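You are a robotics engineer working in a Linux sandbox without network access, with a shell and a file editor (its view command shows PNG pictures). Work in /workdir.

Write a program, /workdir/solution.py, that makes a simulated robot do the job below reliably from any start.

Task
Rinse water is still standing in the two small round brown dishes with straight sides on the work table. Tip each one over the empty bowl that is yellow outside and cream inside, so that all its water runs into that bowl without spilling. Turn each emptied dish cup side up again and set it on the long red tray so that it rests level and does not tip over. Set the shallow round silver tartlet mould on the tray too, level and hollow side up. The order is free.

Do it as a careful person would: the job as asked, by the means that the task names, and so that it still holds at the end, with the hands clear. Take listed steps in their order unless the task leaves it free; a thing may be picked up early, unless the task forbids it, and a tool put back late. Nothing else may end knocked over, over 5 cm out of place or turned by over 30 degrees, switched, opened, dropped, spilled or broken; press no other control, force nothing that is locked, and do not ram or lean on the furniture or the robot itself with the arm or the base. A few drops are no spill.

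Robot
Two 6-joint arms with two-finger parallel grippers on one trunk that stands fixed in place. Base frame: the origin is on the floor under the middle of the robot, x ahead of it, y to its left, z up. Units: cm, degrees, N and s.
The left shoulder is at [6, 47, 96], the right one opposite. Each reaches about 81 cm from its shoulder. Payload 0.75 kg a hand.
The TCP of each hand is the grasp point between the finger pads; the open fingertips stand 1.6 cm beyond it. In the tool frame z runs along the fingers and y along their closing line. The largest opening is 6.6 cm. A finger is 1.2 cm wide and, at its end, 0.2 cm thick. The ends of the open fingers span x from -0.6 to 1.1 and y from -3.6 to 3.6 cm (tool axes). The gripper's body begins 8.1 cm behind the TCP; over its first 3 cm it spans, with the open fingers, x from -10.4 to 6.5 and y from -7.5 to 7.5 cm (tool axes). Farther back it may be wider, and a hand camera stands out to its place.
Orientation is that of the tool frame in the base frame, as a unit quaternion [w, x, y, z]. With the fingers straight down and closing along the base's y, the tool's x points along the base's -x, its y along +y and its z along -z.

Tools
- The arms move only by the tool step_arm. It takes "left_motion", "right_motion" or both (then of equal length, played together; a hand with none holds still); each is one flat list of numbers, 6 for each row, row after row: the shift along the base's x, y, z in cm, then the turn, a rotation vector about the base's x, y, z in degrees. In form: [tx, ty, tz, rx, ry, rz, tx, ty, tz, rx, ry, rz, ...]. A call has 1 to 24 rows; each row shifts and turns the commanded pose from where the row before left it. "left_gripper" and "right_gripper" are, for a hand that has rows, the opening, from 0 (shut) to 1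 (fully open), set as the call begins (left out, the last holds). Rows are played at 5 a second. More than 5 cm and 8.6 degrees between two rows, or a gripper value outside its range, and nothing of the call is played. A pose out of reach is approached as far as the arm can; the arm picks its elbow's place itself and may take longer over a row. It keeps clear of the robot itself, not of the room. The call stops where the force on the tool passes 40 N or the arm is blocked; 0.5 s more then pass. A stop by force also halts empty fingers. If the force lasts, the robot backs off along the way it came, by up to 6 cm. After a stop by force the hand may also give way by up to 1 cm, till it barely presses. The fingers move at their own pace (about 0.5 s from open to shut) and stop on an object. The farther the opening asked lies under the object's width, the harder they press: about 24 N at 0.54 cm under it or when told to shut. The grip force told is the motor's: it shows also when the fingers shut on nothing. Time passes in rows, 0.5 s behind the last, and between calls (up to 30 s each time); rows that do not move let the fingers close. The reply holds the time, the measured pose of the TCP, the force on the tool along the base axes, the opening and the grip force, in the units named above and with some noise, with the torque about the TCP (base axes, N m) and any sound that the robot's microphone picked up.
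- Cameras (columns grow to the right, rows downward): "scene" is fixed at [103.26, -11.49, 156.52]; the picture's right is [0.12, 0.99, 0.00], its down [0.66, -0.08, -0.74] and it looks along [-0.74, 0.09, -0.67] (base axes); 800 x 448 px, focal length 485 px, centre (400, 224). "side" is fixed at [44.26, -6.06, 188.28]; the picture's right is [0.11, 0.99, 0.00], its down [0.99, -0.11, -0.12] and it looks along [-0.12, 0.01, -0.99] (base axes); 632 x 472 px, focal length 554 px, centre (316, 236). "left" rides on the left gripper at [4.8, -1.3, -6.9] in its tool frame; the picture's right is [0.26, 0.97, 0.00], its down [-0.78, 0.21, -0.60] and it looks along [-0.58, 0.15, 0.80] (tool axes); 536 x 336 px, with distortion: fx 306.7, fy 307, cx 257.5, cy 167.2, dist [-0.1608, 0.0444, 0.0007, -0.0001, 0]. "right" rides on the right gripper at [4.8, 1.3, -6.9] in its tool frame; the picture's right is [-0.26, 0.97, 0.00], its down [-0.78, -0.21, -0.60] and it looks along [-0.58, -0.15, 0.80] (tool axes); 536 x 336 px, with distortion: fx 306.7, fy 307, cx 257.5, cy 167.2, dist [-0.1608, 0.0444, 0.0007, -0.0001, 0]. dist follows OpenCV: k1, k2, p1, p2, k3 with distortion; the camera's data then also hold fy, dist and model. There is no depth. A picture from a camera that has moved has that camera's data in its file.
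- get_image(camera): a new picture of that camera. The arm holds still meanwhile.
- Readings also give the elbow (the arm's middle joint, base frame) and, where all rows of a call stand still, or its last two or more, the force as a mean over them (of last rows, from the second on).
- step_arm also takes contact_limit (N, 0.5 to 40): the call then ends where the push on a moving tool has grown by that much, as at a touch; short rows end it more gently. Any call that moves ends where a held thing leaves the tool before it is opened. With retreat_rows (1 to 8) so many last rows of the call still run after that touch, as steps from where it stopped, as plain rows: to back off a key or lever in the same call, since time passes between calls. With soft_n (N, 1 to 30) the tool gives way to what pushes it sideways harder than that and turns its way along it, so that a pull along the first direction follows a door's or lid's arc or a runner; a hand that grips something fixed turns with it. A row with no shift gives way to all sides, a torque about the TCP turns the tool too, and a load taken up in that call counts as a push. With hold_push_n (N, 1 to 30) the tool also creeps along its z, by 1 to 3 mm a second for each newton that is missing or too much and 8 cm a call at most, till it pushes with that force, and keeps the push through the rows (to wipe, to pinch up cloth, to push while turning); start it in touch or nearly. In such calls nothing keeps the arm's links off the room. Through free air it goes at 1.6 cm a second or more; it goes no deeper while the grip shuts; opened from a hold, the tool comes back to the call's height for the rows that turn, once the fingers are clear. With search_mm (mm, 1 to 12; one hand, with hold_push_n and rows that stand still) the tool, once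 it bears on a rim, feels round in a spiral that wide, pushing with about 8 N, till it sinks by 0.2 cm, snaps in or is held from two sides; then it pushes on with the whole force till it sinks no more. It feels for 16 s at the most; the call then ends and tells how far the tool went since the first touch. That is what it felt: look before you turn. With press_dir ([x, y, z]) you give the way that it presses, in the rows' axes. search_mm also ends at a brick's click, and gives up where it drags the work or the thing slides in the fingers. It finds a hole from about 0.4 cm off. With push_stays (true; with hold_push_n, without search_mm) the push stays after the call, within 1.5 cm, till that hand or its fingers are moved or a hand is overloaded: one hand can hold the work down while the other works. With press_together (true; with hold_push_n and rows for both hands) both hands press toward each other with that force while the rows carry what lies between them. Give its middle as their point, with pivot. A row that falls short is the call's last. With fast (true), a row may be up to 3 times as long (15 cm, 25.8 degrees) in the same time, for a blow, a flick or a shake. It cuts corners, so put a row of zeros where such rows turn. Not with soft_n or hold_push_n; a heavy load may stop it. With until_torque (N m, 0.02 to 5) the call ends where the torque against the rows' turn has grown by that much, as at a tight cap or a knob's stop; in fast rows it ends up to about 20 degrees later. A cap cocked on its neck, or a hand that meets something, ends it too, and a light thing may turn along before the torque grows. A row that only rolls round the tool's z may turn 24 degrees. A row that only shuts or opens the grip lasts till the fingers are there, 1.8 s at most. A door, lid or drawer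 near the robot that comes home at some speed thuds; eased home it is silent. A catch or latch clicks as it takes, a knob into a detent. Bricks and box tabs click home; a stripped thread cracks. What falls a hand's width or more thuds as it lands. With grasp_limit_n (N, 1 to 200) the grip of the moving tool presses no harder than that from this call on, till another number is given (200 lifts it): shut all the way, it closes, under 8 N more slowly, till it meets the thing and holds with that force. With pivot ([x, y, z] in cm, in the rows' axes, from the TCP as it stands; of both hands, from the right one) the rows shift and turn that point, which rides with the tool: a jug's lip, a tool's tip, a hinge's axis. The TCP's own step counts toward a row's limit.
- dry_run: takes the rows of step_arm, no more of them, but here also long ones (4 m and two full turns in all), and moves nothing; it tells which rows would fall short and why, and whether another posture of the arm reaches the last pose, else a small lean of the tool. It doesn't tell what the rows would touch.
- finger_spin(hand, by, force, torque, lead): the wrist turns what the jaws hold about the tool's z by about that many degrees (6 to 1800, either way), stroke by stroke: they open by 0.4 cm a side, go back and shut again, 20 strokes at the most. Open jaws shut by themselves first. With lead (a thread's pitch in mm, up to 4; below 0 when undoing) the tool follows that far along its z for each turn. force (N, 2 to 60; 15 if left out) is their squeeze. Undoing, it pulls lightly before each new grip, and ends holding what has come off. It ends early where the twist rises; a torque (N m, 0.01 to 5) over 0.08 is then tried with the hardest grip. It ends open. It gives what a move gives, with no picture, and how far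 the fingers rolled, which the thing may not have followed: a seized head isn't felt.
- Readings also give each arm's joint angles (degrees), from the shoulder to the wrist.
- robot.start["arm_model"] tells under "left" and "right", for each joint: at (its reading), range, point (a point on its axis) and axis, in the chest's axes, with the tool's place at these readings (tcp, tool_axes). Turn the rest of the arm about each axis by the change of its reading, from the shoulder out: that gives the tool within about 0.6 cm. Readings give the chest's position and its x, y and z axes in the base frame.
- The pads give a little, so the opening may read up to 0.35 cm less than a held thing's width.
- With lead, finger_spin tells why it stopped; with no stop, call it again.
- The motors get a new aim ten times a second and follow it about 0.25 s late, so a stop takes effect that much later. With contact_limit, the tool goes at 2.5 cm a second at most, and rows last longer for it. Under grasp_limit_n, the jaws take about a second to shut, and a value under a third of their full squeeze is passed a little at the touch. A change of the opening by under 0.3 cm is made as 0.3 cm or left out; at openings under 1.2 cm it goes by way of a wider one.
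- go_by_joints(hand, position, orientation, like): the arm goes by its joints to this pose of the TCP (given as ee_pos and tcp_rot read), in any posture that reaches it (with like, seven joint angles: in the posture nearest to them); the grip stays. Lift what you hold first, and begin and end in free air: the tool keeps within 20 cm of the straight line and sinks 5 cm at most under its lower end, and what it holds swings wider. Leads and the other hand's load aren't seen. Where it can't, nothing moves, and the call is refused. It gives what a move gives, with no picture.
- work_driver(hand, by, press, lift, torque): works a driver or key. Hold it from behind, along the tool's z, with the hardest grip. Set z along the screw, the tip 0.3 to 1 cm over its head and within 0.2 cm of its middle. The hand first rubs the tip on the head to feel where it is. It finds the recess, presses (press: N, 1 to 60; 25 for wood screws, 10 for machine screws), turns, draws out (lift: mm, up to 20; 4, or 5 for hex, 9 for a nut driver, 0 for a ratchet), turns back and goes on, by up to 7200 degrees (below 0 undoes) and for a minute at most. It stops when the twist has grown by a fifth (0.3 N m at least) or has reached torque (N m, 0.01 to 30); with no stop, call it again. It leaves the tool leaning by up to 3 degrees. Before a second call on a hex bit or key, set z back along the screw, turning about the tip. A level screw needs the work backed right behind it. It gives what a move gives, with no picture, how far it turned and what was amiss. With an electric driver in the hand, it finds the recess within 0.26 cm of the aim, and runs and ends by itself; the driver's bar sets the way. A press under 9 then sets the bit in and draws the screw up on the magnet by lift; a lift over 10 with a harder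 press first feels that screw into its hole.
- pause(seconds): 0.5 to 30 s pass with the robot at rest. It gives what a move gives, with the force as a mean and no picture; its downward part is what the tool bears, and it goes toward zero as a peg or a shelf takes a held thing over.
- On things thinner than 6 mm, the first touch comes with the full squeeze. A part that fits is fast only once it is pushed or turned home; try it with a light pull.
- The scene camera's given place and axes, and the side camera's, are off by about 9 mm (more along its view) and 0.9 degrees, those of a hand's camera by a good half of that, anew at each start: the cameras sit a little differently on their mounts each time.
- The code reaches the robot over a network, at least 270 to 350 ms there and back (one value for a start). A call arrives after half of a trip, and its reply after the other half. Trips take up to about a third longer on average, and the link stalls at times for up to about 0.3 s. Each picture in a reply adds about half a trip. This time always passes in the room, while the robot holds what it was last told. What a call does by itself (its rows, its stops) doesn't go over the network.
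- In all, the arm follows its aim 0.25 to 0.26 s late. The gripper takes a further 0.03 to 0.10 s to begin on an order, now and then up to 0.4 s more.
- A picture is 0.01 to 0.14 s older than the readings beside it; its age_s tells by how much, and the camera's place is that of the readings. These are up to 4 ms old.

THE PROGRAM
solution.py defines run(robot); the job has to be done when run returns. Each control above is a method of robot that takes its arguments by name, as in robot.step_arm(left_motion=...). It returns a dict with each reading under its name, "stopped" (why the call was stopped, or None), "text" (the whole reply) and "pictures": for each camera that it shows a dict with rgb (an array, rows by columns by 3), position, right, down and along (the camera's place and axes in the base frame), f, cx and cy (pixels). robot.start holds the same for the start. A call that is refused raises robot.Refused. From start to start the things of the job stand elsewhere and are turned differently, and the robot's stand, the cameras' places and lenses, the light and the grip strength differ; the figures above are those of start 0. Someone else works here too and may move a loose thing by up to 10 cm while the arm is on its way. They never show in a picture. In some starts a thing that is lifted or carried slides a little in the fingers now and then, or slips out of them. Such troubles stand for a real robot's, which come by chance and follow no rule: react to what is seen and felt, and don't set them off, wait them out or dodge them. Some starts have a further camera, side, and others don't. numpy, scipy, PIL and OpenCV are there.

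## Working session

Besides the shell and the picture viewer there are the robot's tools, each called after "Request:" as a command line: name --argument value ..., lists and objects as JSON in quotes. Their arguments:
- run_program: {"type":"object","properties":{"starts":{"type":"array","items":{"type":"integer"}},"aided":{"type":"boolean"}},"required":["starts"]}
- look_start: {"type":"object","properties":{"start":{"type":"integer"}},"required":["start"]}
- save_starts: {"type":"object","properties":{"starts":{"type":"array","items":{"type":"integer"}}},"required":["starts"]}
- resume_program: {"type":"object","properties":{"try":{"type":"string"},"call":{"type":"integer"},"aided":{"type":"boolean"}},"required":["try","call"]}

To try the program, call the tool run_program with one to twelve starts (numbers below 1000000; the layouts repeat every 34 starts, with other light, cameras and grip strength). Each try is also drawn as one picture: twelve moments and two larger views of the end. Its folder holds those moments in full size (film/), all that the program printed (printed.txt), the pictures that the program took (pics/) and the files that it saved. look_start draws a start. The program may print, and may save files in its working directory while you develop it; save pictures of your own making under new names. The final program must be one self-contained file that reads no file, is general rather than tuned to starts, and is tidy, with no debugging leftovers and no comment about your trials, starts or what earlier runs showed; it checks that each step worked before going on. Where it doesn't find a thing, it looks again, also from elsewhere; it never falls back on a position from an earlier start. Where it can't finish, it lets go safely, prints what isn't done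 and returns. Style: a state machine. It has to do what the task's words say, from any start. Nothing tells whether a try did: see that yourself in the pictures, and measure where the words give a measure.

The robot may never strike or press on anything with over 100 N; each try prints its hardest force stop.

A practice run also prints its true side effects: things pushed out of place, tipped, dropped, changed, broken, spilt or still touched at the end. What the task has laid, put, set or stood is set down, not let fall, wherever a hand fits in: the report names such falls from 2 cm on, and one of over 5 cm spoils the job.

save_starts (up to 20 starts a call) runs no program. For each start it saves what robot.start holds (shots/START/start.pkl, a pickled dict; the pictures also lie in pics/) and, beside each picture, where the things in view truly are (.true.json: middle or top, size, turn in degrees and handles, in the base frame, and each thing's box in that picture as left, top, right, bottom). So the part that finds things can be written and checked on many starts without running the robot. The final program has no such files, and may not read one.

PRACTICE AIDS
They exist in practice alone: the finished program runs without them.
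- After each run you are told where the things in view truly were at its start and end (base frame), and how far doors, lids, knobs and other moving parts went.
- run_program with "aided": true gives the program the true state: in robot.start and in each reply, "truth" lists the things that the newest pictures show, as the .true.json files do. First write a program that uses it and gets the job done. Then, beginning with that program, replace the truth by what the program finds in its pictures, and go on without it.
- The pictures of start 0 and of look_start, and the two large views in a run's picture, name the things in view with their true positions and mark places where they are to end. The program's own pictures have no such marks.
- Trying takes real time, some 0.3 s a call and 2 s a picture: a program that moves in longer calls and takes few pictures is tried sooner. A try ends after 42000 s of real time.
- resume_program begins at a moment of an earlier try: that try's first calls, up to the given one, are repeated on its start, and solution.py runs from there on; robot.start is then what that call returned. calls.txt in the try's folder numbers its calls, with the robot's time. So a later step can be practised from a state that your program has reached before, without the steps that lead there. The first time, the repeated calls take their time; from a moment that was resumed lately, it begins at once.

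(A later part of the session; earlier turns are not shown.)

```bash
cd /workdir && cat dev/calls.py; ls runs/012_start230; sed -n 1,200p runs/012_start230/debug.txt | cut -c1-220 | sed -n 1,140p
```

```text
import sys, pickle, numpy as np
log=pickle.load(open(sys.argv[1]+'/log.pkl','rb')); a,b=int(sys.argv[2]),int(sys.argv[3])
for i in range(a,b+1):
    n,k,o,tag=log[i]
    if n!='step_arm': print(i,tag,n,k); continue
    s='left' if 'left_motion' in k else 'right'; m=np.reshape(k[s+'_motion'],(-1,6))
    tr=[(t['name'][:3],t['centre'],t['tilt']) for t in o.get('truth') or [] if t['name'].startswith(sys.argv[4] if len(sys.argv)>4 else '#')]
    print(i,tag,s[0],f"t{o['t']}",len(m),m.sum(0).round(1),o[s+'_ee_pos'],'F',o[s+'_wrist_force'],'g',o[s+'_finger_gap'],o[s+'_finger_force'],'q',np.round(o[s+'_joint angles']).astype(int),tr,(o['stopped'] or '')[:60])
calls.txt
debug.txt
film
film.png
fits.pkl
log.pkl
pics
printed.txt
solution.py
[0s #1] survey
    [('bowl', [35.9, -4.8], ''), ('dish', [32.9, -30.8], 'wet'), ('mould', [36.1, 35.6], ''), ('dish', [35.5, 18.0], 'wet')] [53.8 -1.4]
[0s #3] plan
    left mould grip y [ 0.91  0.   -0.42] z [-0.42  0.   -0.91]
[6s #4] approach
    measure #5 mould m 2.07 [36.7 33.3 81.9] moved [ 0.5 -2.3  0. ] tilt 0.3 skew [ 0.5  0.2 -0.1] mount [ 0.33 -0.27 -0.87] 0.73 err [-0.5 -0.2 -0. ]
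[9s #8] line_up
    fit_standing #9 m 2.24 d(tool) [ 0.1  -0.51 -0.08] dtilt 1.7 tilt 2 gap 3.19 err [-0.4 -0.6 -0.4] true [37.2, 33.5, 81.0] 0
[15s #10] grasp
      nudge [ 0.8  -1.12 -1.82] -> z 82.40 lag [-0.75  0.23  0.53] Fz 5.0
      nudge [ 0.45 -0.2  -0.  ] -> z 82.41 lag [-0.69  0.22  0.54] Fz 2.4
      nudge [-0.  -0.  -0.3] -> z 82.15 lag [-0.63  0.2   0.58] Fz 5.7
      nudge [-0.  -0.  -0.3] -> z 81.96 lag [-0.52  0.14  0.69] Fz 11.7
      nudge [-0.  -0.  -0.3] -> z 81.97 lag [-0.44  0.1   1.  ] Fz 20.4
    hold #17 [1.9 2.  1.9 1.3 1.4 1.4] tilt 1 gap 0.57 err [-0.  -1.3 -0.5] true [37.4, 34.0, 81.2] 3
[27s #18] lift
      nudge [0.   0.   4.57] -> z 85.19 lag [-0.83  0.16 -0.35] Fz -12.1
    hold #19 [1.9 2.  1.9 1.5 1.4 1.3] tilt 1 gap 0.57 err [-0.1 -1.1 -0.7] true [36.8, 33.9, 84.5] 2
[30s #20] over_tray
    hold #21 [2.4 2.4 2.3 1.6 1.7 1.6] tilt 1 gap 0.57 err [ 0.6 -0.2 -1. ] true [53.4, 14.6, 85.7] 4
[34s #24] place
      nudge [ 0.36 -0.37 -1.7 ] -> z 83.99 lag [-0.45  0.55 -0.03] Fz 3.0
      nudge [-0.  -0.  -0.3] -> z 83.85 lag [-0.34  0.43  0.13] Fz 4.6
      nudge [-0.  -0.  -0.3] -> z 83.73 lag [-0.2   0.39  0.31] Fz 6.3
      nudge [-0.  -0.  -0.3] -> z 83.40 lag [-0.29  0.4   0.28] Fz 6.0
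      nudge [-0.  -0.  -0.3] -> z 83.15 lag [-0.32  0.41  0.33] Fz 5.1
      nudge [-0.  -0.  -0.3] -> z 82.82 lag [-0.36  0.38  0.3 ] Fz 5.0
      nudge [-0.  -0.  -0.3] -> z 82.52 lag [-0.39  0.35  0.3 ] Fz 5.2
      nudge [-0.  -0.  -0.3] -> z 82.12 lag [-0.38  0.36  0.2 ] Fz 5.9
      nudge [-0.  -0.  -0.3] -> z 82.09 lag [-0.27  0.26  0.47] Fz 7.6
      nudge [-0.  -0.  -0.3] -> z 82.10 lag [-0.19  0.21  0.78] Fz 9.5
      nudge [0.   0.   0.98] -> z 82.10 lag [-0.24  0.28 -0.2 ] Fz -0.4
      nudge [-2.17  1.27  6.35] -> z 87.26 lag [-0.15  0.36 -1.39] Fz -5.0
[58s #38] inspect
    measure #39 mould m 1.77 [54.  14.5 81.9] moved [-0.6  0.7 -0.4] tilt 0.9 skew [ 1.   1.6 -0.7] mount [ 0.33 -0.27 -0.87] 0.73 err [ 0.2  0.3 -0.4]
[59s #40] survey
    [('bowl', [36.3, -7.0], ''), ('dish', [33.4, -33.0], 'wet'), ('mould', [54.0, 14.5], 'placed'), ('dish', [36.0, 15.7], 'wet')] [54.2 -3.5]
[59s #42] plan
    left dish grip y [-1.    0.    0.07] z [-0.06  0.53 -0.85]
[59s #42] sight_bowl
    measure #45 bowl m 2.58 [36.7 -4.5 86.1] moved [0.3 2.5 0. ] tilt 0.4 skew [ 2.  -0.5 -1.6] mount [ 0.33 -0.27 -0.87] 0.73 err [ 0.7  0.5 -0. ]
[70s #48] approach
    measure #49 dish m 1.34 [36.4 17.7 84.4] moved [0.3 0.7 0.2] tilt 0.6 skew [ 2.6  0.5 -1.8] mount [ 0.33 -0.27 -0.87] 0.73 wet True err [0.9 0.3 0.2]
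[76s #52] line_up
    fit_standing #53 m 2.32 d(tool) [-0.    0.08 -0.13] dtilt 0.9 tilt 1 gap 4.37 err [0.9 0.4 0.3] true [35.5, 17.4, 82.1] 0
[82s #54] grasp
      nudge [ 2.45 -0.9  -3.9 ] -> z 83.46 lag [-0.49  0.57  0.4 ] Fz 4.9
    hold #56 [1.4 1.1 0.6 0.5 0.6 1. ] tilt 0 gap 0.72 err [0.8 0.7 0.3] true [35.6, 17.2, 82.1] 0
[87s #57] lift
      nudge [0.  0.  4.4] -> z 86.10 lag [-0.58  0.74 -1.35] Fz -11.9
    hold #58 [1.4 1.1 0.5 0.5 0.6 0.8] tilt 2 gap 0.68 err [0.7 0.7 0.3] true [35.4, 17.4, 84.8] 1
[90s #59] toward_bowl
    hold #60 [1.4 1.2 0.6 0.4 0.6 0.8] tilt 0 gap 0.68 err [0.8 0.9 0.3] true [35.4, 12.8, 86.0] 2
[93s #61] over_bowl
    hold #62 [1.6 1.6 0.9 0.5 0.8 0.7] tilt 1 gap 0.68 err [0.7 0.8 0. ] true [34.1, -6.1, 92.7] 3
[97s #65] pour
    hold #66 [1.8 1.7 1.1 0.8 0.9 1. ] tilt 16 gap 0.68 err [ 0.5  0.8 -0.4] true [33.9, -6.4, 88.9] 17
    hold #68 [1.9 1.7 1.3 0.8 0.4 0.8] tilt 68 gap 0.68 err [-0.3  0.2 -0.4] true [35.6, -5.6, 91.4] 68
    hold #71 [1.6 1.6 0.8 0.5 0.8 0.9] tilt 1 gap 0.68 err [ 0.7  0.7 -0. ] true [34.2, -6.2, 92.9] 3
[119s #72] over_tray
    hold #73 [1.6 1.6 1.1 0.6 0.6 0.8] tilt 1 gap 0.68 err [ 0.4  0.4 -0.2] true [54.1, 3.2, 85.9] 3
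[123s #76] place
      nudge [ 0.37 -0.15 -1.7 ] -> z 84.59 lag [-0.65  0.28 -0.28] Fz 3.5
      nudge [-0.  -0.  -0.3] -> z 84.45 lag [-0.56  0.23 -0.12] Fz 4.0
      nudge [-0.  -0.  -0.3] -> z 84.05 lag [-0.52  0.23 -0.22] Fz 4.0
      nudge [-0.  -0.  -0.3] -> z 83.72 lag [-0.51  0.24 -0.25] Fz 2.9
      nudge [-0.  -0.  -0.3] -> z 83.67 lag [-0.44  0.15 -0.  ] Fz 5.1
      nudge [-0.  -0.  -0.3] -> z 83.65 lag [-0.41  0.12  0.28] Fz 7.3
      nudge [-0.  -0.  -0.3] -> z 83.59 lag [-0.36  0.07  0.52] Fz 7.2
      nudge [-0.  -0.  -0.3] -> z 83.58 lag [-0.32  0.03  0.81] Fz 9.9
      nudge [-0.  -0.  -0.3] -> z 83.56 lag [-0.27 -0.01  1.09] Fz 10.4
      nudge [0.   0.   1.29] -> z 83.47 lag [-0.39  0.17 -0.29] Fz 1.6
      nudge [-2.26  2.05  5.96] -> z 87.37 lag [-0.29  0.28 -2.35] Fz -4.0
[145s #89] inspect
    measure #90 dish m 1.56 [54.2  3.3 84.3] moved [-0.8 -0.1 -0.3] tilt 1.0 skew [ 1.9 -1.3 -1.6] mount [ 0.33 -0.27 -0.87] 0.73 wet False err [-0.1  0.2 -0.3]
[147s #91] survey
    [('bowl', [36.7, -4.5], ''), ('dish', [34.3, -31.8], 'wet'), ('mould', [54.0, 14.5], 'placed'), ('dish', [54.2, 3.3], 'placed')] [55.1 -2.3]
[147s #93] plan
    right dish grip y [ 1.    0.   -0.07] z [-0.06 -0.37 -0.92]
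[156s #94] sight_bowl
    measure #95 bowl m 2.85 [36.5 -6.  86.1] moved [-0.1 -1.5  0. ] tilt 0.4 skew [-0.5 -0.5  0.2] mount [-0.44 -0.28  0.47] 0.73 err [ 0.5 -1.  -0. ]
[160s #98] approach
    measure #99 dish m 1.46 [ 33.7 -31.5  84.2] moved [-0.3  0.4  0. ] tilt 0.9 skew [-0.7  1.1  0.2] mount [-0.44 -0.28  0.47] 0.73 wet True err [ 0.3 -0.6  0. ]
[166s #102] line_up
    fit_standing #103 m 2.34 d(tool) [ 0.18  0.35 -0.09] dtilt 0.9 tilt 1 gap 4.41 err [ 0.  -0.3 -0.1] true [33.4, -30.9, 82.1] 0
[173s #104] grasp
      nudge [ 1.82  0.54 -4.66] -> z 82.84 lag [-0.68 -0.4   0.53] Fz 6.3
    hold #106 [1.8 1.5 1.  1.  1.2 1. ] tilt 0 gap 0.3 err [ 0.1 -0.5 -0.1] true [33.3, -30.8, 82.1] 0
[179s #107] lift
      nudge [0.   0.   4.16] -> z 85.77 lag [-0.77 -0.44 -0.7 ] Fz -13.7
    hold #108 [1.7 1.7 1.2 0.8 1.1 1.1] tilt 2 gap 0.3 err [ 0.2 -0.4 -0.1] true [32.9, -31.0, 85.0] 1
[182s #109] toward_bowl
    hold #110 [1.8 1.5 1.3 1.4 1.8 1.7] tilt 1 gap 0.3 err [ 0.4 -0.4 -0.1] true [33.5, -23.6, 86.2] 1
[185s #111] over_bowl
    hold #112 [1.7 1.4 1.1 0.9 1.6 1.6] tilt 1 gap 0.3 err [ 0.5 -0.4 -0.4] true [34.0, -5.1, 92.4] 3
[189s #115] pour
    hold #116 [1.7 1.4 0.9 2.1 1.8 1.4] tilt 17 gap 0.3 err [ 0.4 -0.3 -0.6] true [33.8, -4.4, 91.4] 18
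>>> pour: the dish has slid to the fingertips
[193s #117] recover
    hold #117 [1.7 1.3 1.7 2.  1.7 1.4] tilt 17 gap 0.3 err [ 0.4 -0.3 -0.5] true [33.8, -4.4, 91.3] 18
      nudge [ 0.41  0.42 -1.7 ] -> z 86.43 lag [-0.34 -0.34  0.46] Fz 4.7
      nudge [-0.  -0.  -0.3] -> z 86.20 lag [-0.23 -0.26  0.53] Fz 6.3
      nudge [-0.  -0.  -0.3] -> z 85.92 lag [-0.2  -0.21  0.55] Fz 5.8
      nudge [-0.  -0.  -0.3] -> z 85.64 lag [-0.15 -0.18  0.57] Fz 6.7
      nudge [-0.  -0.  -0.3] -> z 85.22 lag [-0.27 -0.29  0.45] Fz 6.2
      nudge [-0.  -0.  -0.3] -> z 84.94 lag [-0.27 -0.31  0.47] Fz 4.7
      nudge [-0.  -0.  -0.3] -> z 84.65 lag [-0.27 -0.29  0.48] Fz 5.8
      nudge [-0.  -0.  -0.3] -> z 84.45 lag [-0.23 -0.29  0.58] Fz 6.0
      nudge [-0.  -0.  -0.3] -> z 84.17 lag [-0.22 -0.27  0.6 ] Fz 6.0
      nudge [-0.  -0.  -0.3] -> z 83.88 lag [-0.24 -0.3   0.61] Fz 5.4
      nudge [-0.  -0.  -0.3] -> z 83.42 lag [-0.25 -0.34  0.45] Fz 4.8
      nudge [-0.  -0.  -0.3] -> z 83.25 lag [-0.19 -0.23  0.58] Fz 5.6
      nudge [-0.  -0.  -0.3] -> z 83.04 lag [-0.2  -0.21  0.67] Fz 8.1
      nudge [-0.  -0.  -0.3] -> z 82.90 lag [-0.16 -0.17  0.83] Fz 10.7
      nudge [-0.  -0.  -0.3] -> z 82.84 lag [-0.1  -0.14  1.07] Fz 16.5
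      nudge [0.   0.   1.27] -> z 82.85 lag [-0.47 -0.34 -0.19] Fz -7.7
      nudge [-2.46 -0.44  6.42] -> z 88.83 lag [-0.63 -0.59 -0.63] Fz -11.5
[231s #139] survey
    [('bowl', [36.5, -6.0], ''), ('dish', [33.6, -31.4], 'wet'), ('mould', [54.0, 14.5], 'placed'), ('dish', [54.2, 3.3], 'placed')] [54.6 -2.1]
[231s #141] plan
    right dish grip y [ 1.    0.   -0.07] z [-0.06 -0.53 -0.85]
[231s #141] approach
    measure #142 dish m 1.67 [ 33.5 -31.1  84.2] moved [-0.1  0.3  0. ] tilt 0.6 skew [-0.1  2.  -0.3] mount [-0.44 -0.28  0.47] 0.73 wet True err [ 0.3 -0.4  0. ]
[237s #145] line_up
    fit_standing #146 m 2.02 d(tool) [0.09 0.31 0.04] dtilt 0.7 tilt 1 gap 4.41 err [ 0.2 -0.1 -0.1] true [33.2, -30.7, 82.1] 0
      nudge [ 0.51  0.85 -0.45] -> z 86.43 lag [-0.51 -0.62  0.16] Fz 4.7
    fit_standing #148 m 2.00 d(tool) [ 0.11 -0.07 -0.21] dtilt 0.6 tilt 1 gap 4.41 err [ 0.  -0.2 -0. ] true [33.2, -30.7, 82.1] 0
[246s #149] grasp
      nudge [ 1.96 -0.23 -3.25] -> z 83.34 lag [-0.57 -0.48  0.32] Fz 6.1
    hold #151 [2.1 1.6 0.6 0.7 1.1 1. ] tilt 0 gap 0.68 err [-0.  -0.3 -0.1] true [33.4, -30.4, 82.2] 1
[251s #152] lift
      nudge [0.   0.   3.98] -> z 86.13 lag [-0.71 -0.67 -0.87] Fz -13.8
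    hold #153 [2.2 1.7 1.1 0.8 1.3 1.2] tilt 1 gap 0.65 err [-0.1 -0.2 -0. ] true [33.1, -30.7, 84.9] 2
[254s #154] toward_bowl
    hold #155 [2.  1.7 1.1 1.2 1.5 1.5] tilt 0 gap 0.65 err [-0.1 -0.4 -0.1] true [33.8, -23.5, 85.9] 4
[256s #156] over_bowl
    hold #157 [1.9 1.6 0.5 0.8 1.3 1.4] tilt 1 gap 0.65 err [ 0.2 -0.5 -0.5] true [34.1, -5.4, 92.4] 5
[260s #160] pour
    hold #161 [1.8 1.6 1.1 1.5 1.3 1.3] tilt 17 gap 0.65 err [ 0.1 -0.6 -0.7] true [33.5, -5.1, 90.8] 20
    hold #163 [2.2 2.  1.3 0.9 0.8 0.8] tilt 69 gap 0.65 err [-0.3 -0.5 -0.9] true [34.9, -5.5, 91.6] 70
```

```bash
cd /workdir && sed -n 1,232p src/b_vision.py
```

```text
# ---------------------------------------------------------------- pictures

def edge_field(lab, blur):
    """Colour edges as doubled-angle vectors whose length grows slowly with contrast."""
    smooth = cv2.GaussianBlur(lab, (0, 0), blur)
    gx, gy = (cv2.Sobel(smooth, -1, *order) * (blur / 8) for order in ((1, 0), (0, 1)))
    energy = (gx * gx + gy * gy).sum(-1)
    weight = np.log1p(np.sqrt(energy) / 0.6) / (energy + 1e-6)
    return (gx * gx - gy * gy).sum(-1) * weight, (2 * gx * gy).sum(-1) * weight


def sample(image, pixels):
    return map_coordinates(image, [pixels[..., 1], pixels[..., 0]], order=1, cval=0.0)


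class View:
    """A picture with its camera model and a mask of the pixels that may be used."""

    def __init__(self, picture, offset=0.0):
        self.rgb = np.ascontiguousarray(picture["rgb"][..., :3])
        self.origin = np.array(picture["position"], float) + offset
        self.axes = np.array([picture["right"], picture["down"], picture["along"]], float)
        self.focal = np.array([picture["f"], picture.get("fy", picture["f"])], float)
        self.centre = np.array([picture["cx"], picture["cy"]], float)
        self.dist = np.array(picture.get("dist", np.zeros(5)), float)
        self.usable = np.ones(self.rgb.shape[:2], np.float32)
        self.fields = {}

    @cached_property
    def lab(self):
        lab = cv2.cvtColor(self.rgb.astype(np.float32) / 255, cv2.COLOR_RGB2Lab)
        return lab * np.float32([1.0, 1.3, 1.3])

    def project(self, points):
        local = (points - self.origin) @ self.axes.T
        depth = np.maximum(local[..., 2], 1e-3)
        x, y = (np.clip(local[..., i] / depth, -4.0, 4.0) for i in (0, 1))
        k1, k2, p1, p2, k3 = self.dist
        r2 = x * x + y * y
        gain = 1 + r2 * (k1 + r2 * (k2 + r2 * k3))
        bent = [x * gain + 2 * p1 * x * y + p2 * (r2 + 2 * x * x), y * gain + 2 * p2 * x * y + p1 * (r2 + 2 * y * y)]
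        return np.stack(bent, -1) * self.focal + self.centre

    def pixel_size(self, point):
        return np.linalg.norm(point - self.origin) / self.focal[0]

    def sees(self, points):
        return sample(self.usable, self.project(points)) > 0.5

    def colours(self, points):
        """The colours of those points that are in the picture."""
        pixels = self.project(points[self.sees(points)])
        return np.stack([sample(self.rgb[..., i].astype(np.float32), pixels) for i in range(3)], -1)

    def edges(self, blur):
        blur = round(max(blur, 0.7), 1)
        if blur not in self.fields:
            self.fields[blur] = [part * self.usable for part in edge_field(self.lab, blur)]
        return self.fields[blur]

    def mask_fingers(self, tool, gap):
        for side in (-1, 1):
            outer, front, back, inner = self.project(tool.apply(finger_outline(side, gap)))
            wedge = [front + 12 * (outer - front), front, back, back + 12 * (inner - back)]
            cv2.fillPoly(self.usable, [np.int32(wedge)], 0.0)
        self.usable = cv2.erode(self.usable, np.ones((9, 9)))

    def top_view(self, height, cell):
        """The picture redrawn on a level plane: its points, their colours and which are seen."""
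        (x0, x1), (y0, y1) = WORK_AREA
        x, y = np.meshgrid(np.arange(x0, x1, cell), np.arange(y0, y1, cell))
        points = np.stack([x, y, np.full_like(x, height)], -1)
        pixels = self.project(points).astype(np.float32)
        blur = 0.3 * cell * self.focal[0] / (1.4 * abs(self.origin[2] - height) + 1.0)
        lab = cv2.GaussianBlur(self.lab, (0, 0), max(blur, 0.3))
        plan = cv2.remap(lab, pixels, None, cv2.INTER_LINEAR, borderMode=cv2.BORDER_REPLICATE)
        return points, plan, cv2.remap(self.usable, pixels, None, cv2.INTER_NEAREST)


def finger_outline(side, gap):
    return (FINGER_OUTLINE + [0.0, gap / 2, 0.0]) * [1.0, side, 1.0]


def mount_error(view, tool, gap):
    """How far a hand camera sits from its stated place (tool axes), and how well the fingertips match."""
    points, tangents = [], []
    for side in (-1, 1):
        outline = finger_outline(side, gap)
        for a, b, count in zip(outline, outline[1:], (14, 6, 14)):
            points.append(a + (b - a) * ((np.arange(count) + 0.5) / count)[:, None])
            tangents.append(np.tile(side * (b - a), (count, 1)))
    points, tangents = np.vstack(points), np.vstack(tangents)
    along = unit(view.project(tool.apply(points + 0.01 * tangents)) - view.project(tool.apply(points)))
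    outward = along[:, ::-1] * [-1.0, 1.0]
    brightness = np.log(view.rgb.max(-1).astype(np.float32) + 15)
    error = np.zeros(3)
    for blur, spread in ((5.0, 0.55), (2.0, 0.2), (1.0, 0.06)):
        smooth = cv2.GaussianBlur(brightness, (0, 0), blur)

        def contrast(errors):
            pixels = view.project(tool.apply(points - errors[:, None]))
            step = sample(smooth, pixels + 1.2 * blur * outward) - sample(smooth, pixels - 1.2 * blur * outward)
            return np.tanh(step / 0.5).mean(-1)

        error = maximise(contrast, error, [spread] * 3, 5, 360)
    return error, float(contrast(error[None])[0])


# ---------------------------------------------------------------- finding things

def inside_visible(shape, points, eye):
    """Which points inside a vessel show through its mouth (vessel frame, origin in the rim's middle)."""
    share = -points[:, 2:] / np.maximum(eye[2] - points[:, 2:], 1e-6)
    return flat_distance(points + share * (eye - points), np.zeros(3)) < shape.mouth - 0.1


def outline(shape, eye):
    """Points, tangents and weights of the edges that a vessel shows to an eye (vessel frame)."""
    radial = circle(72)
    tangent = np.cross(UP, radial)
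    foot = shape.foot * radial - (shape.height - 0.1) * UP
    parts = [(shape.rim * radial, tangent, 1.0)]
    if shape is MOULD:
        shown = inside_visible(shape, foot, eye)
        parts.append((foot[shown], tangent[shown], 0.8))
    else:
        parts.append((shape.mouth * radial, tangent, 1.0))
    if shape is DISH:
        wall = shape.rim * radial - foot
        facing = np.sum(np.cross(tangent, wall) * (eye - foot), -1) > 0
        parts.append((foot[facing], tangent[facing], 0.6))
        for i in np.flatnonzero(facing != np.roll(facing, 1)):
            parts.append((foot[i] + np.linspace(0.1, 0.9, 10)[:, None] * wall[i], np.tile(unit(wall[i]), (10, 1)), 1.0))
    return (np.vstack([p for p, _, _ in parts]), np.vstack([t for _, t, _ in parts]),
            np.concatenate([np.full(len(p), w) for p, _, w in parts]))


def edge_matcher(view, shape, pose, blur):
    """A function that rates shifts and tilts of a vessel's pose by the edges under its outline."""
    points, tangents, weights = outline(shape, pose.inverse().apply(view.origin))
    spokes, tangents = points @ pose.r.T, tangents @ pose.r.T
    along = view.project(pose.p + spokes + 0.01 * tangents) - view.project(pose.p + spokes)
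    doubled = 2 * np.arctan2(along[:, 1], along[:, 0])
    first, second = view.edges(blur / view.pixel_size(pose.p))
    weights = weights / max(weights[view.sees(pose.p + spokes)].sum(), 0.4 * weights.sum())

    def match(shifts, tilts):
        pixels = view.project(pose.p + shifts[:, None] + spokes + np.cross(np.radians(tilts)[:, None], spokes))
        return -(sample(first, pixels) * np.cos(doubled) + sample(second, pixels) * np.sin(doubled)) @ weights

    return match


def fit_pose(view, shape, pose, shifts, turns=()):
    """Move a vessel's pose till its outline lies on the picture's edges; returns the pose and its match.

    shifts and turns are the ways in which the pose is in doubt, each as long as the doubt.
    """
    count, turns = len(shifts), np.reshape(turns, (-1, 3))
    total = np.zeros(count + len(turns))
    for blur, share in ((0.22, 1.0), (0.11, 0.45), (0.06, 0.17)):
        match = edge_matcher(view, shape, pose, blur)

        def score(rows):
            return match(rows[:, :count] @ shifts, rows[:, count:] @ turns) - 0.015 * ((total + rows) ** 2).sum(-1)

        step = maximise(score, 0 * total, share + 0 * total, *((6, 320) if len(turns) else (3, 96)))
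        total += step
        pose = Pose(pose.p + step[:count] @ shifts, turn(step[count:] @ turns) @ pose.r)
    return pose, float(edge_matcher(view, shape, pose, 0.1)(np.zeros((1, 3)), np.zeros((1, 3)))[0])


def fit_standing(view, shape, pose, across, along, tilt):
    """Fit a vessel that is in doubt across the line of sight, along it and in its lean."""
    ray = unit(pose.p - view.origin)
    right = unit(np.cross(ray, view.axes[1]))
    return fit_pose(view, shape, pose, np.array([across * right, across * np.cross(ray, right), along * ray]),
                    tilt * pose.r.T[:2])


def slide_matches(view, shape, pose, pad):
    """How well a pinched vessel matches the picture if it has slid down the pads by each of SLIDES."""
    shifts, turns = (np.array(play)[:, None] * pose.r.T for play in ((0.4, 0.0, 0.3), (5.0, 5.0, 9.0)))
    matches = []
    for slide in SLIDES:
        slid = pose.shifted(-slide * pose.axis)
        match = edge_matcher(view, shape, slid, 0.11)

        def score(rows):
            tilts = np.tanh(rows[:, 3:]) @ turns
            return match(np.tanh(rows[:, :3]) @ shifts + np.cross(np.radians(tilts), slid.p - pad), tilts)

        matches.append(score(maximise(score, np.zeros(6), np.full(6, 0.7), 5)[None])[0])
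    return np.array(matches)


def ring_peaks(view, shape, height, count):
    """The middles of the clearest circles of a vessel's size on a level plane."""
    cell = 0.25
    points, plan, seen = view.top_view(height, cell)
    first, second = (part * seen for part in edge_field(plan, 1.0))
    half = int(shape.rim / cell) + 4
    x, y = np.meshgrid(*[np.arange(-half, half + 1) * cell] * 2)
    ring = np.exp(-((np.hypot(x, y) - (shape.rim + shape.mouth) / 2) / 0.25) ** 2)
    ring, doubled = ring / ring.sum(), 2 * np.arctan2(y, x)
    response = sum(cv2.filter2D(part, -1, np.float32(ring * wave(doubled)), borderType=cv2.BORDER_CONSTANT)
                   for part, wave in ((first, np.cos), (second, np.sin)))
    peaks = (response == maximum_filter(response, 11)) & (response > 0.3)
    return points[peaks][np.argsort(-response[peaks])[:count]]


def tones(colours):
    """Brightness, redness (log R/G) and yellowness (log G/B) of RGB colours."""
    logs = np.log(colours + 6.0)
    return np.stack([logs.mean(-1), logs[:, 0] - logs[:, 1], logs[:, 1] - logs[:, 2]], -1)


def patches(view, shape, pose):
    """Tones seen on a vessel's inner wall, its floor, its rim and its outer wall."""
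    eye = pose.inverse().apply(view.origin)
    radial = circle(36)
    slope = (shape.rim - shape.foot) / shape.height
    depths = (0.5, 0.9, 1.3)
    wall = np.vstack([(shape.mouth - slope * d - 0.05) * radial - d * UP for d in depths])
    floor = np.vstack([k * shape.foot * radial - 0.8 * shape.height * UP for k in (0.2, 0.45, 0.7, 0.85)])
    outer = np.vstack([(shape.rim - slope * d) * radial - d * UP for d in np.array([0.2, 0.35, 0.5]) * shape.height])
    facing = np.sum(unit(np.tile(radial - slope * UP, (3, 1))) * unit(eye - outer), -1) > 0.2
    parts = {"wall": wall[inside_visible(shape, wall, eye)], "floor": floor[inside_visible(shape, floor, eye)],
             "rim": (shape.rim + shape.mouth) / 2 * radial, "outer": outer[facing]}
    return {name: tones(view.colours(pose.apply(points))) for name, points in parts.items()}
```

```bash
cd /workdir && cat src/c_find.py; cat dev/build.sh; ls dev; cat dev/wrap*.py | head -150
```

```text
def table_tone(view):
    points, _, seen = view.top_view(TABLE_Z, 1.0)
    near = np.linalg.norm(points - view.origin, axis=-1) < 15.0 + 2.5 * (view.origin[2] - TABLE_Z)
    found = tones(view.colours(points[(seen > 0) & near]))
    wood = found[(found[:, 1] > 0.22) & (found[:, 1] < 0.8) & (found[:, 2] > 0.15)]
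    return np.median(wood if len(wood) > 20 else found, 0) if len(found) else np.zeros(3)


def has_colours_of(view, shape, pose, table, slack):
    """Whether the vessel at this pose has the colours that the task names, judged against the table's.

    slack allows for shadows: the vessel may be that much brighter or darker.
    """
    seen = {name: tone - table for name, tone in patches(view, shape, pose).items()}
    inside = np.vstack([seen["wall"], seen["floor"]])
    if len(seen["wall"]) < 8 or view.sees(pose.apply(shape.rim * circle(36))).mean() < 0.55:
        return False
    if shape is BOWL:
        cream = (inside[:, 0] > 0.1 - slack) & (inside[:, 1] < 0.0)
        yellow = len(seen["outer"]) < 12 or np.percentile(seen["outer"][:, 2], 70) > 0.1
        return cream.mean() > 0.5 and (inside[:, 1] > 0.3).mean() < 0.04 and yellow
    if ((inside[:, 1] - inside[:, 2] > 0.6) & (inside[:, 0] > -0.6)).mean() > 0.25:
        return False
    if shape is MOULD:
        return (seen["wall"][:, 1] < -0.08).mean() > 0.3 and abs(np.median(seen["wall"][:, 0]) + 0.2) < 0.6 + slack
    body = np.vstack([seen["wall"], seen["rim"], seen["outer"]])
    return ((body[:, 1] > -0.06) & (body[:, 0] < 0.3 + slack)).mean() > 0.55 and np.median(body[:, 0]) < 0.05 + slack


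@dataclass(eq=False)
class Sighting:
    shape: Shape
    pose: Pose
    match: float


def distinct(sightings):
    """The sightings, clearest first, without those that overlap a clearer one."""
    kept = []
    for one in sorted(sightings, key=lambda s: -s.match):
        if all(flat_distance(one.pose.p, k.pose.p) > 0.8 * (one.shape.rim + k.shape.rim) for k in kept):
            kept.append(one)
    return kept


def find_vessels(view, shapes=(BOWL, MOULD, DISH), close=False):
    """The upright vessels in a picture, clearest first. From close by, their height and lean are fitted too."""
    table = table_tone(view)
    found = []
    for shape in shapes:
        for middle in ring_peaks(view, shape, TABLE_Z + shape.height, 10 if shape is DISH else 5):
            if close:
                pose, match = fit_standing(view, shape, Pose(middle), 0.6, 1.3, 3.5)
            else:
                pose, match = fit_pose(view, shape, Pose(middle), 0.5 * np.eye(3)[:2])
            if match > shape.least_match and has_colours_of(view, shape, pose, table, 0.3 * close):
                found.append(Sighting(shape, pose, match))
    return distinct(found)


def tray_border(eye):
    """Points on the outline that the tray shows to an eye, and their outward normals (tray frame)."""
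    border, outward = [], []
    for axis, sign in product((0, 1), (-1, 1)):
        normal, run = sign * np.eye(3)[axis], np.eye(3)[1 - axis]
        top, foot = TRAY_HALF[axis] * normal + TRAY_RIM * UP, (TRAY_HALF[axis] - 0.9) * normal
        shows_foot = np.dot(np.cross(np.cross(UP, normal), top - foot), eye - foot) > 0
        for s in np.linspace(-1, 1, 10 + 10 * axis) * (TRAY_HALF[1 - axis] - 3):
            border.append((foot if shows_foot else top) + s * run)
            outward.append(normal)
    return np.array(border), np.array(outward)


def fit_tray(view, red, pose):
    """Move the tray's pose till its outline parts red from not red; returns the contrast there and the pose."""
    border, outward = tray_border(pose.inverse().apply(view.origin))
    row = [*pose.p[:2], bearing(pose.r[:, 0])]
    for band, spread in ((1.5, 1.0), (0.5, 0.3)):
        def contrast(rows):
            turns = turn(rows[:, 2:] * UP).transpose(0, 2, 1)
            origins = np.c_[rows[:, :2], np.full(len(rows), TABLE_Z)][:, None]
            return sum(-np.sign(k) * sample(red, view.project((border + k * band * outward) @ turns + origins))
                       for k in (-1.0, -0.3, 0.3, 1.0)).mean(-1)

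        row = maximise(contrast, row, np.array([1.2, 1.2, 2.5]) * spread, 5)
    return contrast(row[None])[0], upright(np.array([*row[:2], TABLE_Z]), row[2])


def find_tray(view, known=None):
    """The pose of the long red tray (origin on the table, x along it), or None. It is also sought where it was known."""
    logs = np.log(cv2.GaussianBlur(view.rgb, (0, 0), 0.8).astype(np.float32) + 6)
    red = np.clip((logs[..., 0] - 2 * logs[..., 1] + logs[..., 2] - 0.3) / 0.5, 0, 1) * view.usable
    points = view.top_view(TABLE_Z + TRAY_RIM / 2, 1.0)[0]
    plan = sample(red, view.project(points))
    x, y = np.meshgrid(*[np.arange(-31.0, 32.0)] * 2)
    best = (-np.inf, None)
    for yaw in np.arange(0.0, 180.0, 6.0):
        along, across = heading(yaw), heading(yaw + 90)
        beyond = np.maximum(abs(x * along[0] + y * along[1]) - TRAY_HALF[0],
                            abs(x * across[0] + y * across[1]) - TRAY_HALF[1])
        kernel = np.float32((beyond < 0) - 0.7 * ((beyond > 1) & (beyond < 4))) / (beyond < 0).sum()
        cover = cv2.filter2D(plan, -1, kernel, borderType=cv2.BORDER_CONSTANT)
        peak = np.unravel_index(cover.argmax(), cover.shape)
        if cover[peak] > best[0]:
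            best = (cover[peak], upright(points[peak] * FLAT + TABLE_Z * UP, yaw))
    if best[0] < 0.35:
        return None
    return max((fit_tray(view, red, pose) for pose in (best[1], known) if pose is not None), key=lambda fit: fit[0])[1]


def holds_water(view, pose):
    """Water shows as a grey sheet over a dish's brown floor."""
    seen = patches(view, DISH, pose)
    if len(seen["floor"]) < 10 or len(seen["wall"]) < 10:
        return False
    return bool((seen["floor"][:, 1:].sum(-1) < 0.55 * np.median(seen["wall"][:, 1:].sum(-1))).mean() > 0.5)


#!/bin/sh
cd /workdir
cat src/a_head.py src/b_vision.py src/c_find.py src/d_arm.py src/e_job.py > dev/sol.py
if [ "$1" = final ]; then cp dev/sol.py solution.py; else cat dev/sol.py dev/wrap.py > solution.py; fi
base.py
build.sh
cal.py
cal2.py
cal3.py
calls.py
crop.py
crops.py
ed.py
evalclose.py
evalfind.py
evalplan.py
evalshows.py
evalslide.py
evaltray.py
exp1.py
exp2.py
extract.py
feat.pkl
feat.py
feat2.py
feat3.py
fitview.py
held.py
holdtest.py
lags.py
logview.py
margins.py
mock.py
mont.py
mouldgeo.py
moves.py
pics.py
pourgeo.py
pours.py
slides.py
sol.py
t1.py
wrap.py
wraptest.py


# ---- development wrapper
import builtins as _bi, pickle as _pk, traceback as _tb, time as _time
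_LOG = []; _S = {'state': '', 'truth': {}, 't': 0.0}
_DBG = []
def _dbg(*a): _DBG.append(' '.join(map(str, a)))
def print(*a): _dbg('>>>', *a); _bi.print(f"[{_S['t']:.0f}s #{len(_LOG)-1}]", *[str(x)[:110] for x in a])
class _Rec:
    def __init__(s, robot):
        s.r = robot; s.start = robot.start; s.Refused = robot.Refused
        if int(round(robot.start['left_ee_pos'][0] * 100 + robot.start['right_ee_pos'][1] * 100)) % 2 and 'side' in s.start['pictures']:
            s.start = dict(s.start, pictures={k: v for k, v in s.start['pictures'].items() if k != 'side'}); print('(side camera hidden)')
        _LOG.append(('start', {}, robot.start, ''))
    def __getattr__(s, n):
        f = getattr(s.r, n)
        def g(**k):
            out = f(**k); _LOG.append((n, k, out, _S['state']))
            if 't' in out: _S['t'] = out['t']
            if out.get('truth'): _S['truth'] = out['truth']
            ex = [l for l in out["text"].split("\n") if l and not l.startswith(('t:', 'left_', 'right_', 'chest', 'taken')) and 'joints allow' not in l and 'stops so far' not in l]
            if ex or out['stopped']: _dbg('   !!', len(_LOG) - 1, out['stopped'], ex)
            return out
        return g
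def _truth(shape, p):
    nm = {'dish': 'ramekin', 'mould': 'tartlet', 'bowl': 'yellow'}[shape.name]
    c = [t for t in _S['truth'] if t['name'].startswith(nm)]
    if not c: return ''
    t = min(c, key=lambda t: np.linalg.norm(np.array(t['centre']) - p))
    return t
_FITS = []
def _patch():
    for name in 'survey clear_hands search plan sight_bowl approach line_up grasp lift toward_bowl over_bowl pour over_tray place inspect recover'.split():
        if not hasattr(Job, name): continue
        def mk(name, f):
            def g(self):
                _S['state'] = name
                _dbg(f"[{_S['t']:.0f}s #{len(_LOG)}] {name}")
                out = f(self)
                if name in ('survey',): _dbg('   ', [(t.shape.name, t.centre[:2].round(1).tolist(), 'wet' * t.wet + 'placed' * bool(t.placed) + 'lost' * t.lost) for t in self.scene.things], None if self.scene.tray is None else self.scene.tray.p[:2].round(1))
                if name == 'plan' and self.arm: _dbg('   ', self.arm.side, self.thing.shape.name, 'grip y', self.grip.r[:, 1].round(2), 'z', self.grip.axis.round(2))
                return out
            g.__name__ = name
            return g
        setattr(Job, name, mk(name, getattr(Job, name)))
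    cur = {}
    def keep(kind, view, shape, prior, pose, match, arm):
        _FITS.append(dict(kind=kind, call=len(_LOG) - 1, state=_S['state'], shape=shape.name, origin=view.origin, axes=view.axes, prior=(prior.p, prior.r), pose=(pose.p, pose.r), match=match, tool=(arm.tool.p, arm.tool.r), gap=arm.gap, side=arm.side, truth=_truth(shape, pose.p)))
    lk = Arm.look
    def look(self):
        cur['arm'] = self; return lk(self)
    Arm.look = look
    def spy(name, cond):
        f = globals()[name]
        def g(view, shape, pose, *a, **k):
            fit, m = f(view, shape, pose, *a, **k)
            if cond(a):
                arm = cur['arm']; t = _truth(shape, fit.p); mid = fit.p - shape.height / 2 * fit.axis
                keep(name, view, shape, pose, fit, m, arm)
                _dbg(f"    {name}{k or str()} #{len(_LOG)-1} m {m:.2f} d(tool) {((fit.p-pose.p)@arm.tool.r).round(2)} dtilt {angle_between(fit.axis,pose.axis):.1f} tilt {fit.tilt:.0f} gap {arm.gap}" + (f" err {(mid-t['centre']).round(1)} true {t['centre']} {t['tilt']}" if t else ''))
            return fit, m
        globals()[name] = g
    spy('fit_standing', lambda a: a[2] == 1.5)
    sm = globals()['slide_matches']
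    def slide_matches(view, shape, pose, pad):
        m = sm(view, shape, pose, pad); arm = cur['arm']; t = _truth(shape, pose.p)
        keep('fit_pinched', view, shape, pose, pose, m[0], arm)
        _dbg(f"    hold #{len(_LOG)-1} {m.round(1)} tilt {pose.tilt:.0f} gap {arm.gap}" + (f" err {(pose.p-shape.height/2*pose.axis-t['centre']).round(1)} true {t['centre']} {t['tilt']}" if t else ''))
        return m
    globals()['slide_matches'] = slide_matches
    me = Job.measure
    def measure(self, thing, *a, **k):
        before = thing.centre
        pose, view = me(self, thing, *a, **k); t = _truth(thing.shape, thing.centre)
        m = float(edge_matcher(view, thing.shape, pose, 0.1)(np.zeros((1, 3)), np.zeros((1, 3)))[0])
        keep('measure', view, thing.shape, Pose(before), pose, m, self.arm)
        _dbg(f"    measure #{len(_LOG)-1} {thing.shape.name} m {m:.2f} {thing.centre.round(1)} moved {(thing.centre-before).round(1)} tilt {pose.tilt:.1f} skew {turn_vector(self.arm.skew).round(1)} mount {self.arm.mount.round(2)} {self.arm.mount_match:.2f}" + (f" wet {holds_water(view,pose)}" if thing.shape is DISH else '') + (f" err {(thing.centre-thing.shape.height/2*UP-t['centre']).round(1)}" if t else ''))
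        return pose, view
    Job.measure = measure
    nu = Arm.nudge
    def nudge(self, step, *a, **k):
        nu(self, step, *a, **k)
        _dbg(f"      nudge {np.round(step,2)} -> z {self.reading.p[2]:.2f} lag {(self.reading.p-self.command.p).round(2)} Fz {self.force[2]}")
    Arm.nudge = nudge
_run = run
def run(robot):
    _patch()
    try:
        rec = _Rec(robot); _run(rec); _S['state'] = 'end'
        if 'side' in robot.start['pictures']: rec.get_image(camera='side')
    finally:
        for e in _LOG:
            for pic in e[2].get('pictures', {}).values():
                if isinstance(pic.get('rgb'), np.ndarray): pic['rgb'] = np.ascontiguousarray(pic['rgb'])
        open('debug.txt', 'w').write('\n'.join(_DBG) + '\n')
        _pk.dump(_LOG, open('log.pkl', 'wb')); _pk.dump(_FITS, open('fits.pkl', 'wb'))
import sys,os; sys.path.insert(0,'/workdir/dev'); sys.path.insert(0,'/workdir')
import mock, solution, sol
for n in 'find_vessels find_tray mount_error holds_water fit_standing slide_matches fit_pose'.split(): setattr(solution,n,getattr(sol,n))
for n in 'DISH MOULD BOWL WANTED PINCHES LEANS PICK_GAPS STANDOFFS LOOK_DISTANCE Pose FINGERS_DOWN'.split(): setattr(solution,n,getattr(sol,n))
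solution.Scene.look.__defaults__=(tuple(sol.WANTED),)
r=mock.W['r']=mock.Mock(3,{},0); os.chdir('/tmp'); solution.run(r)
```

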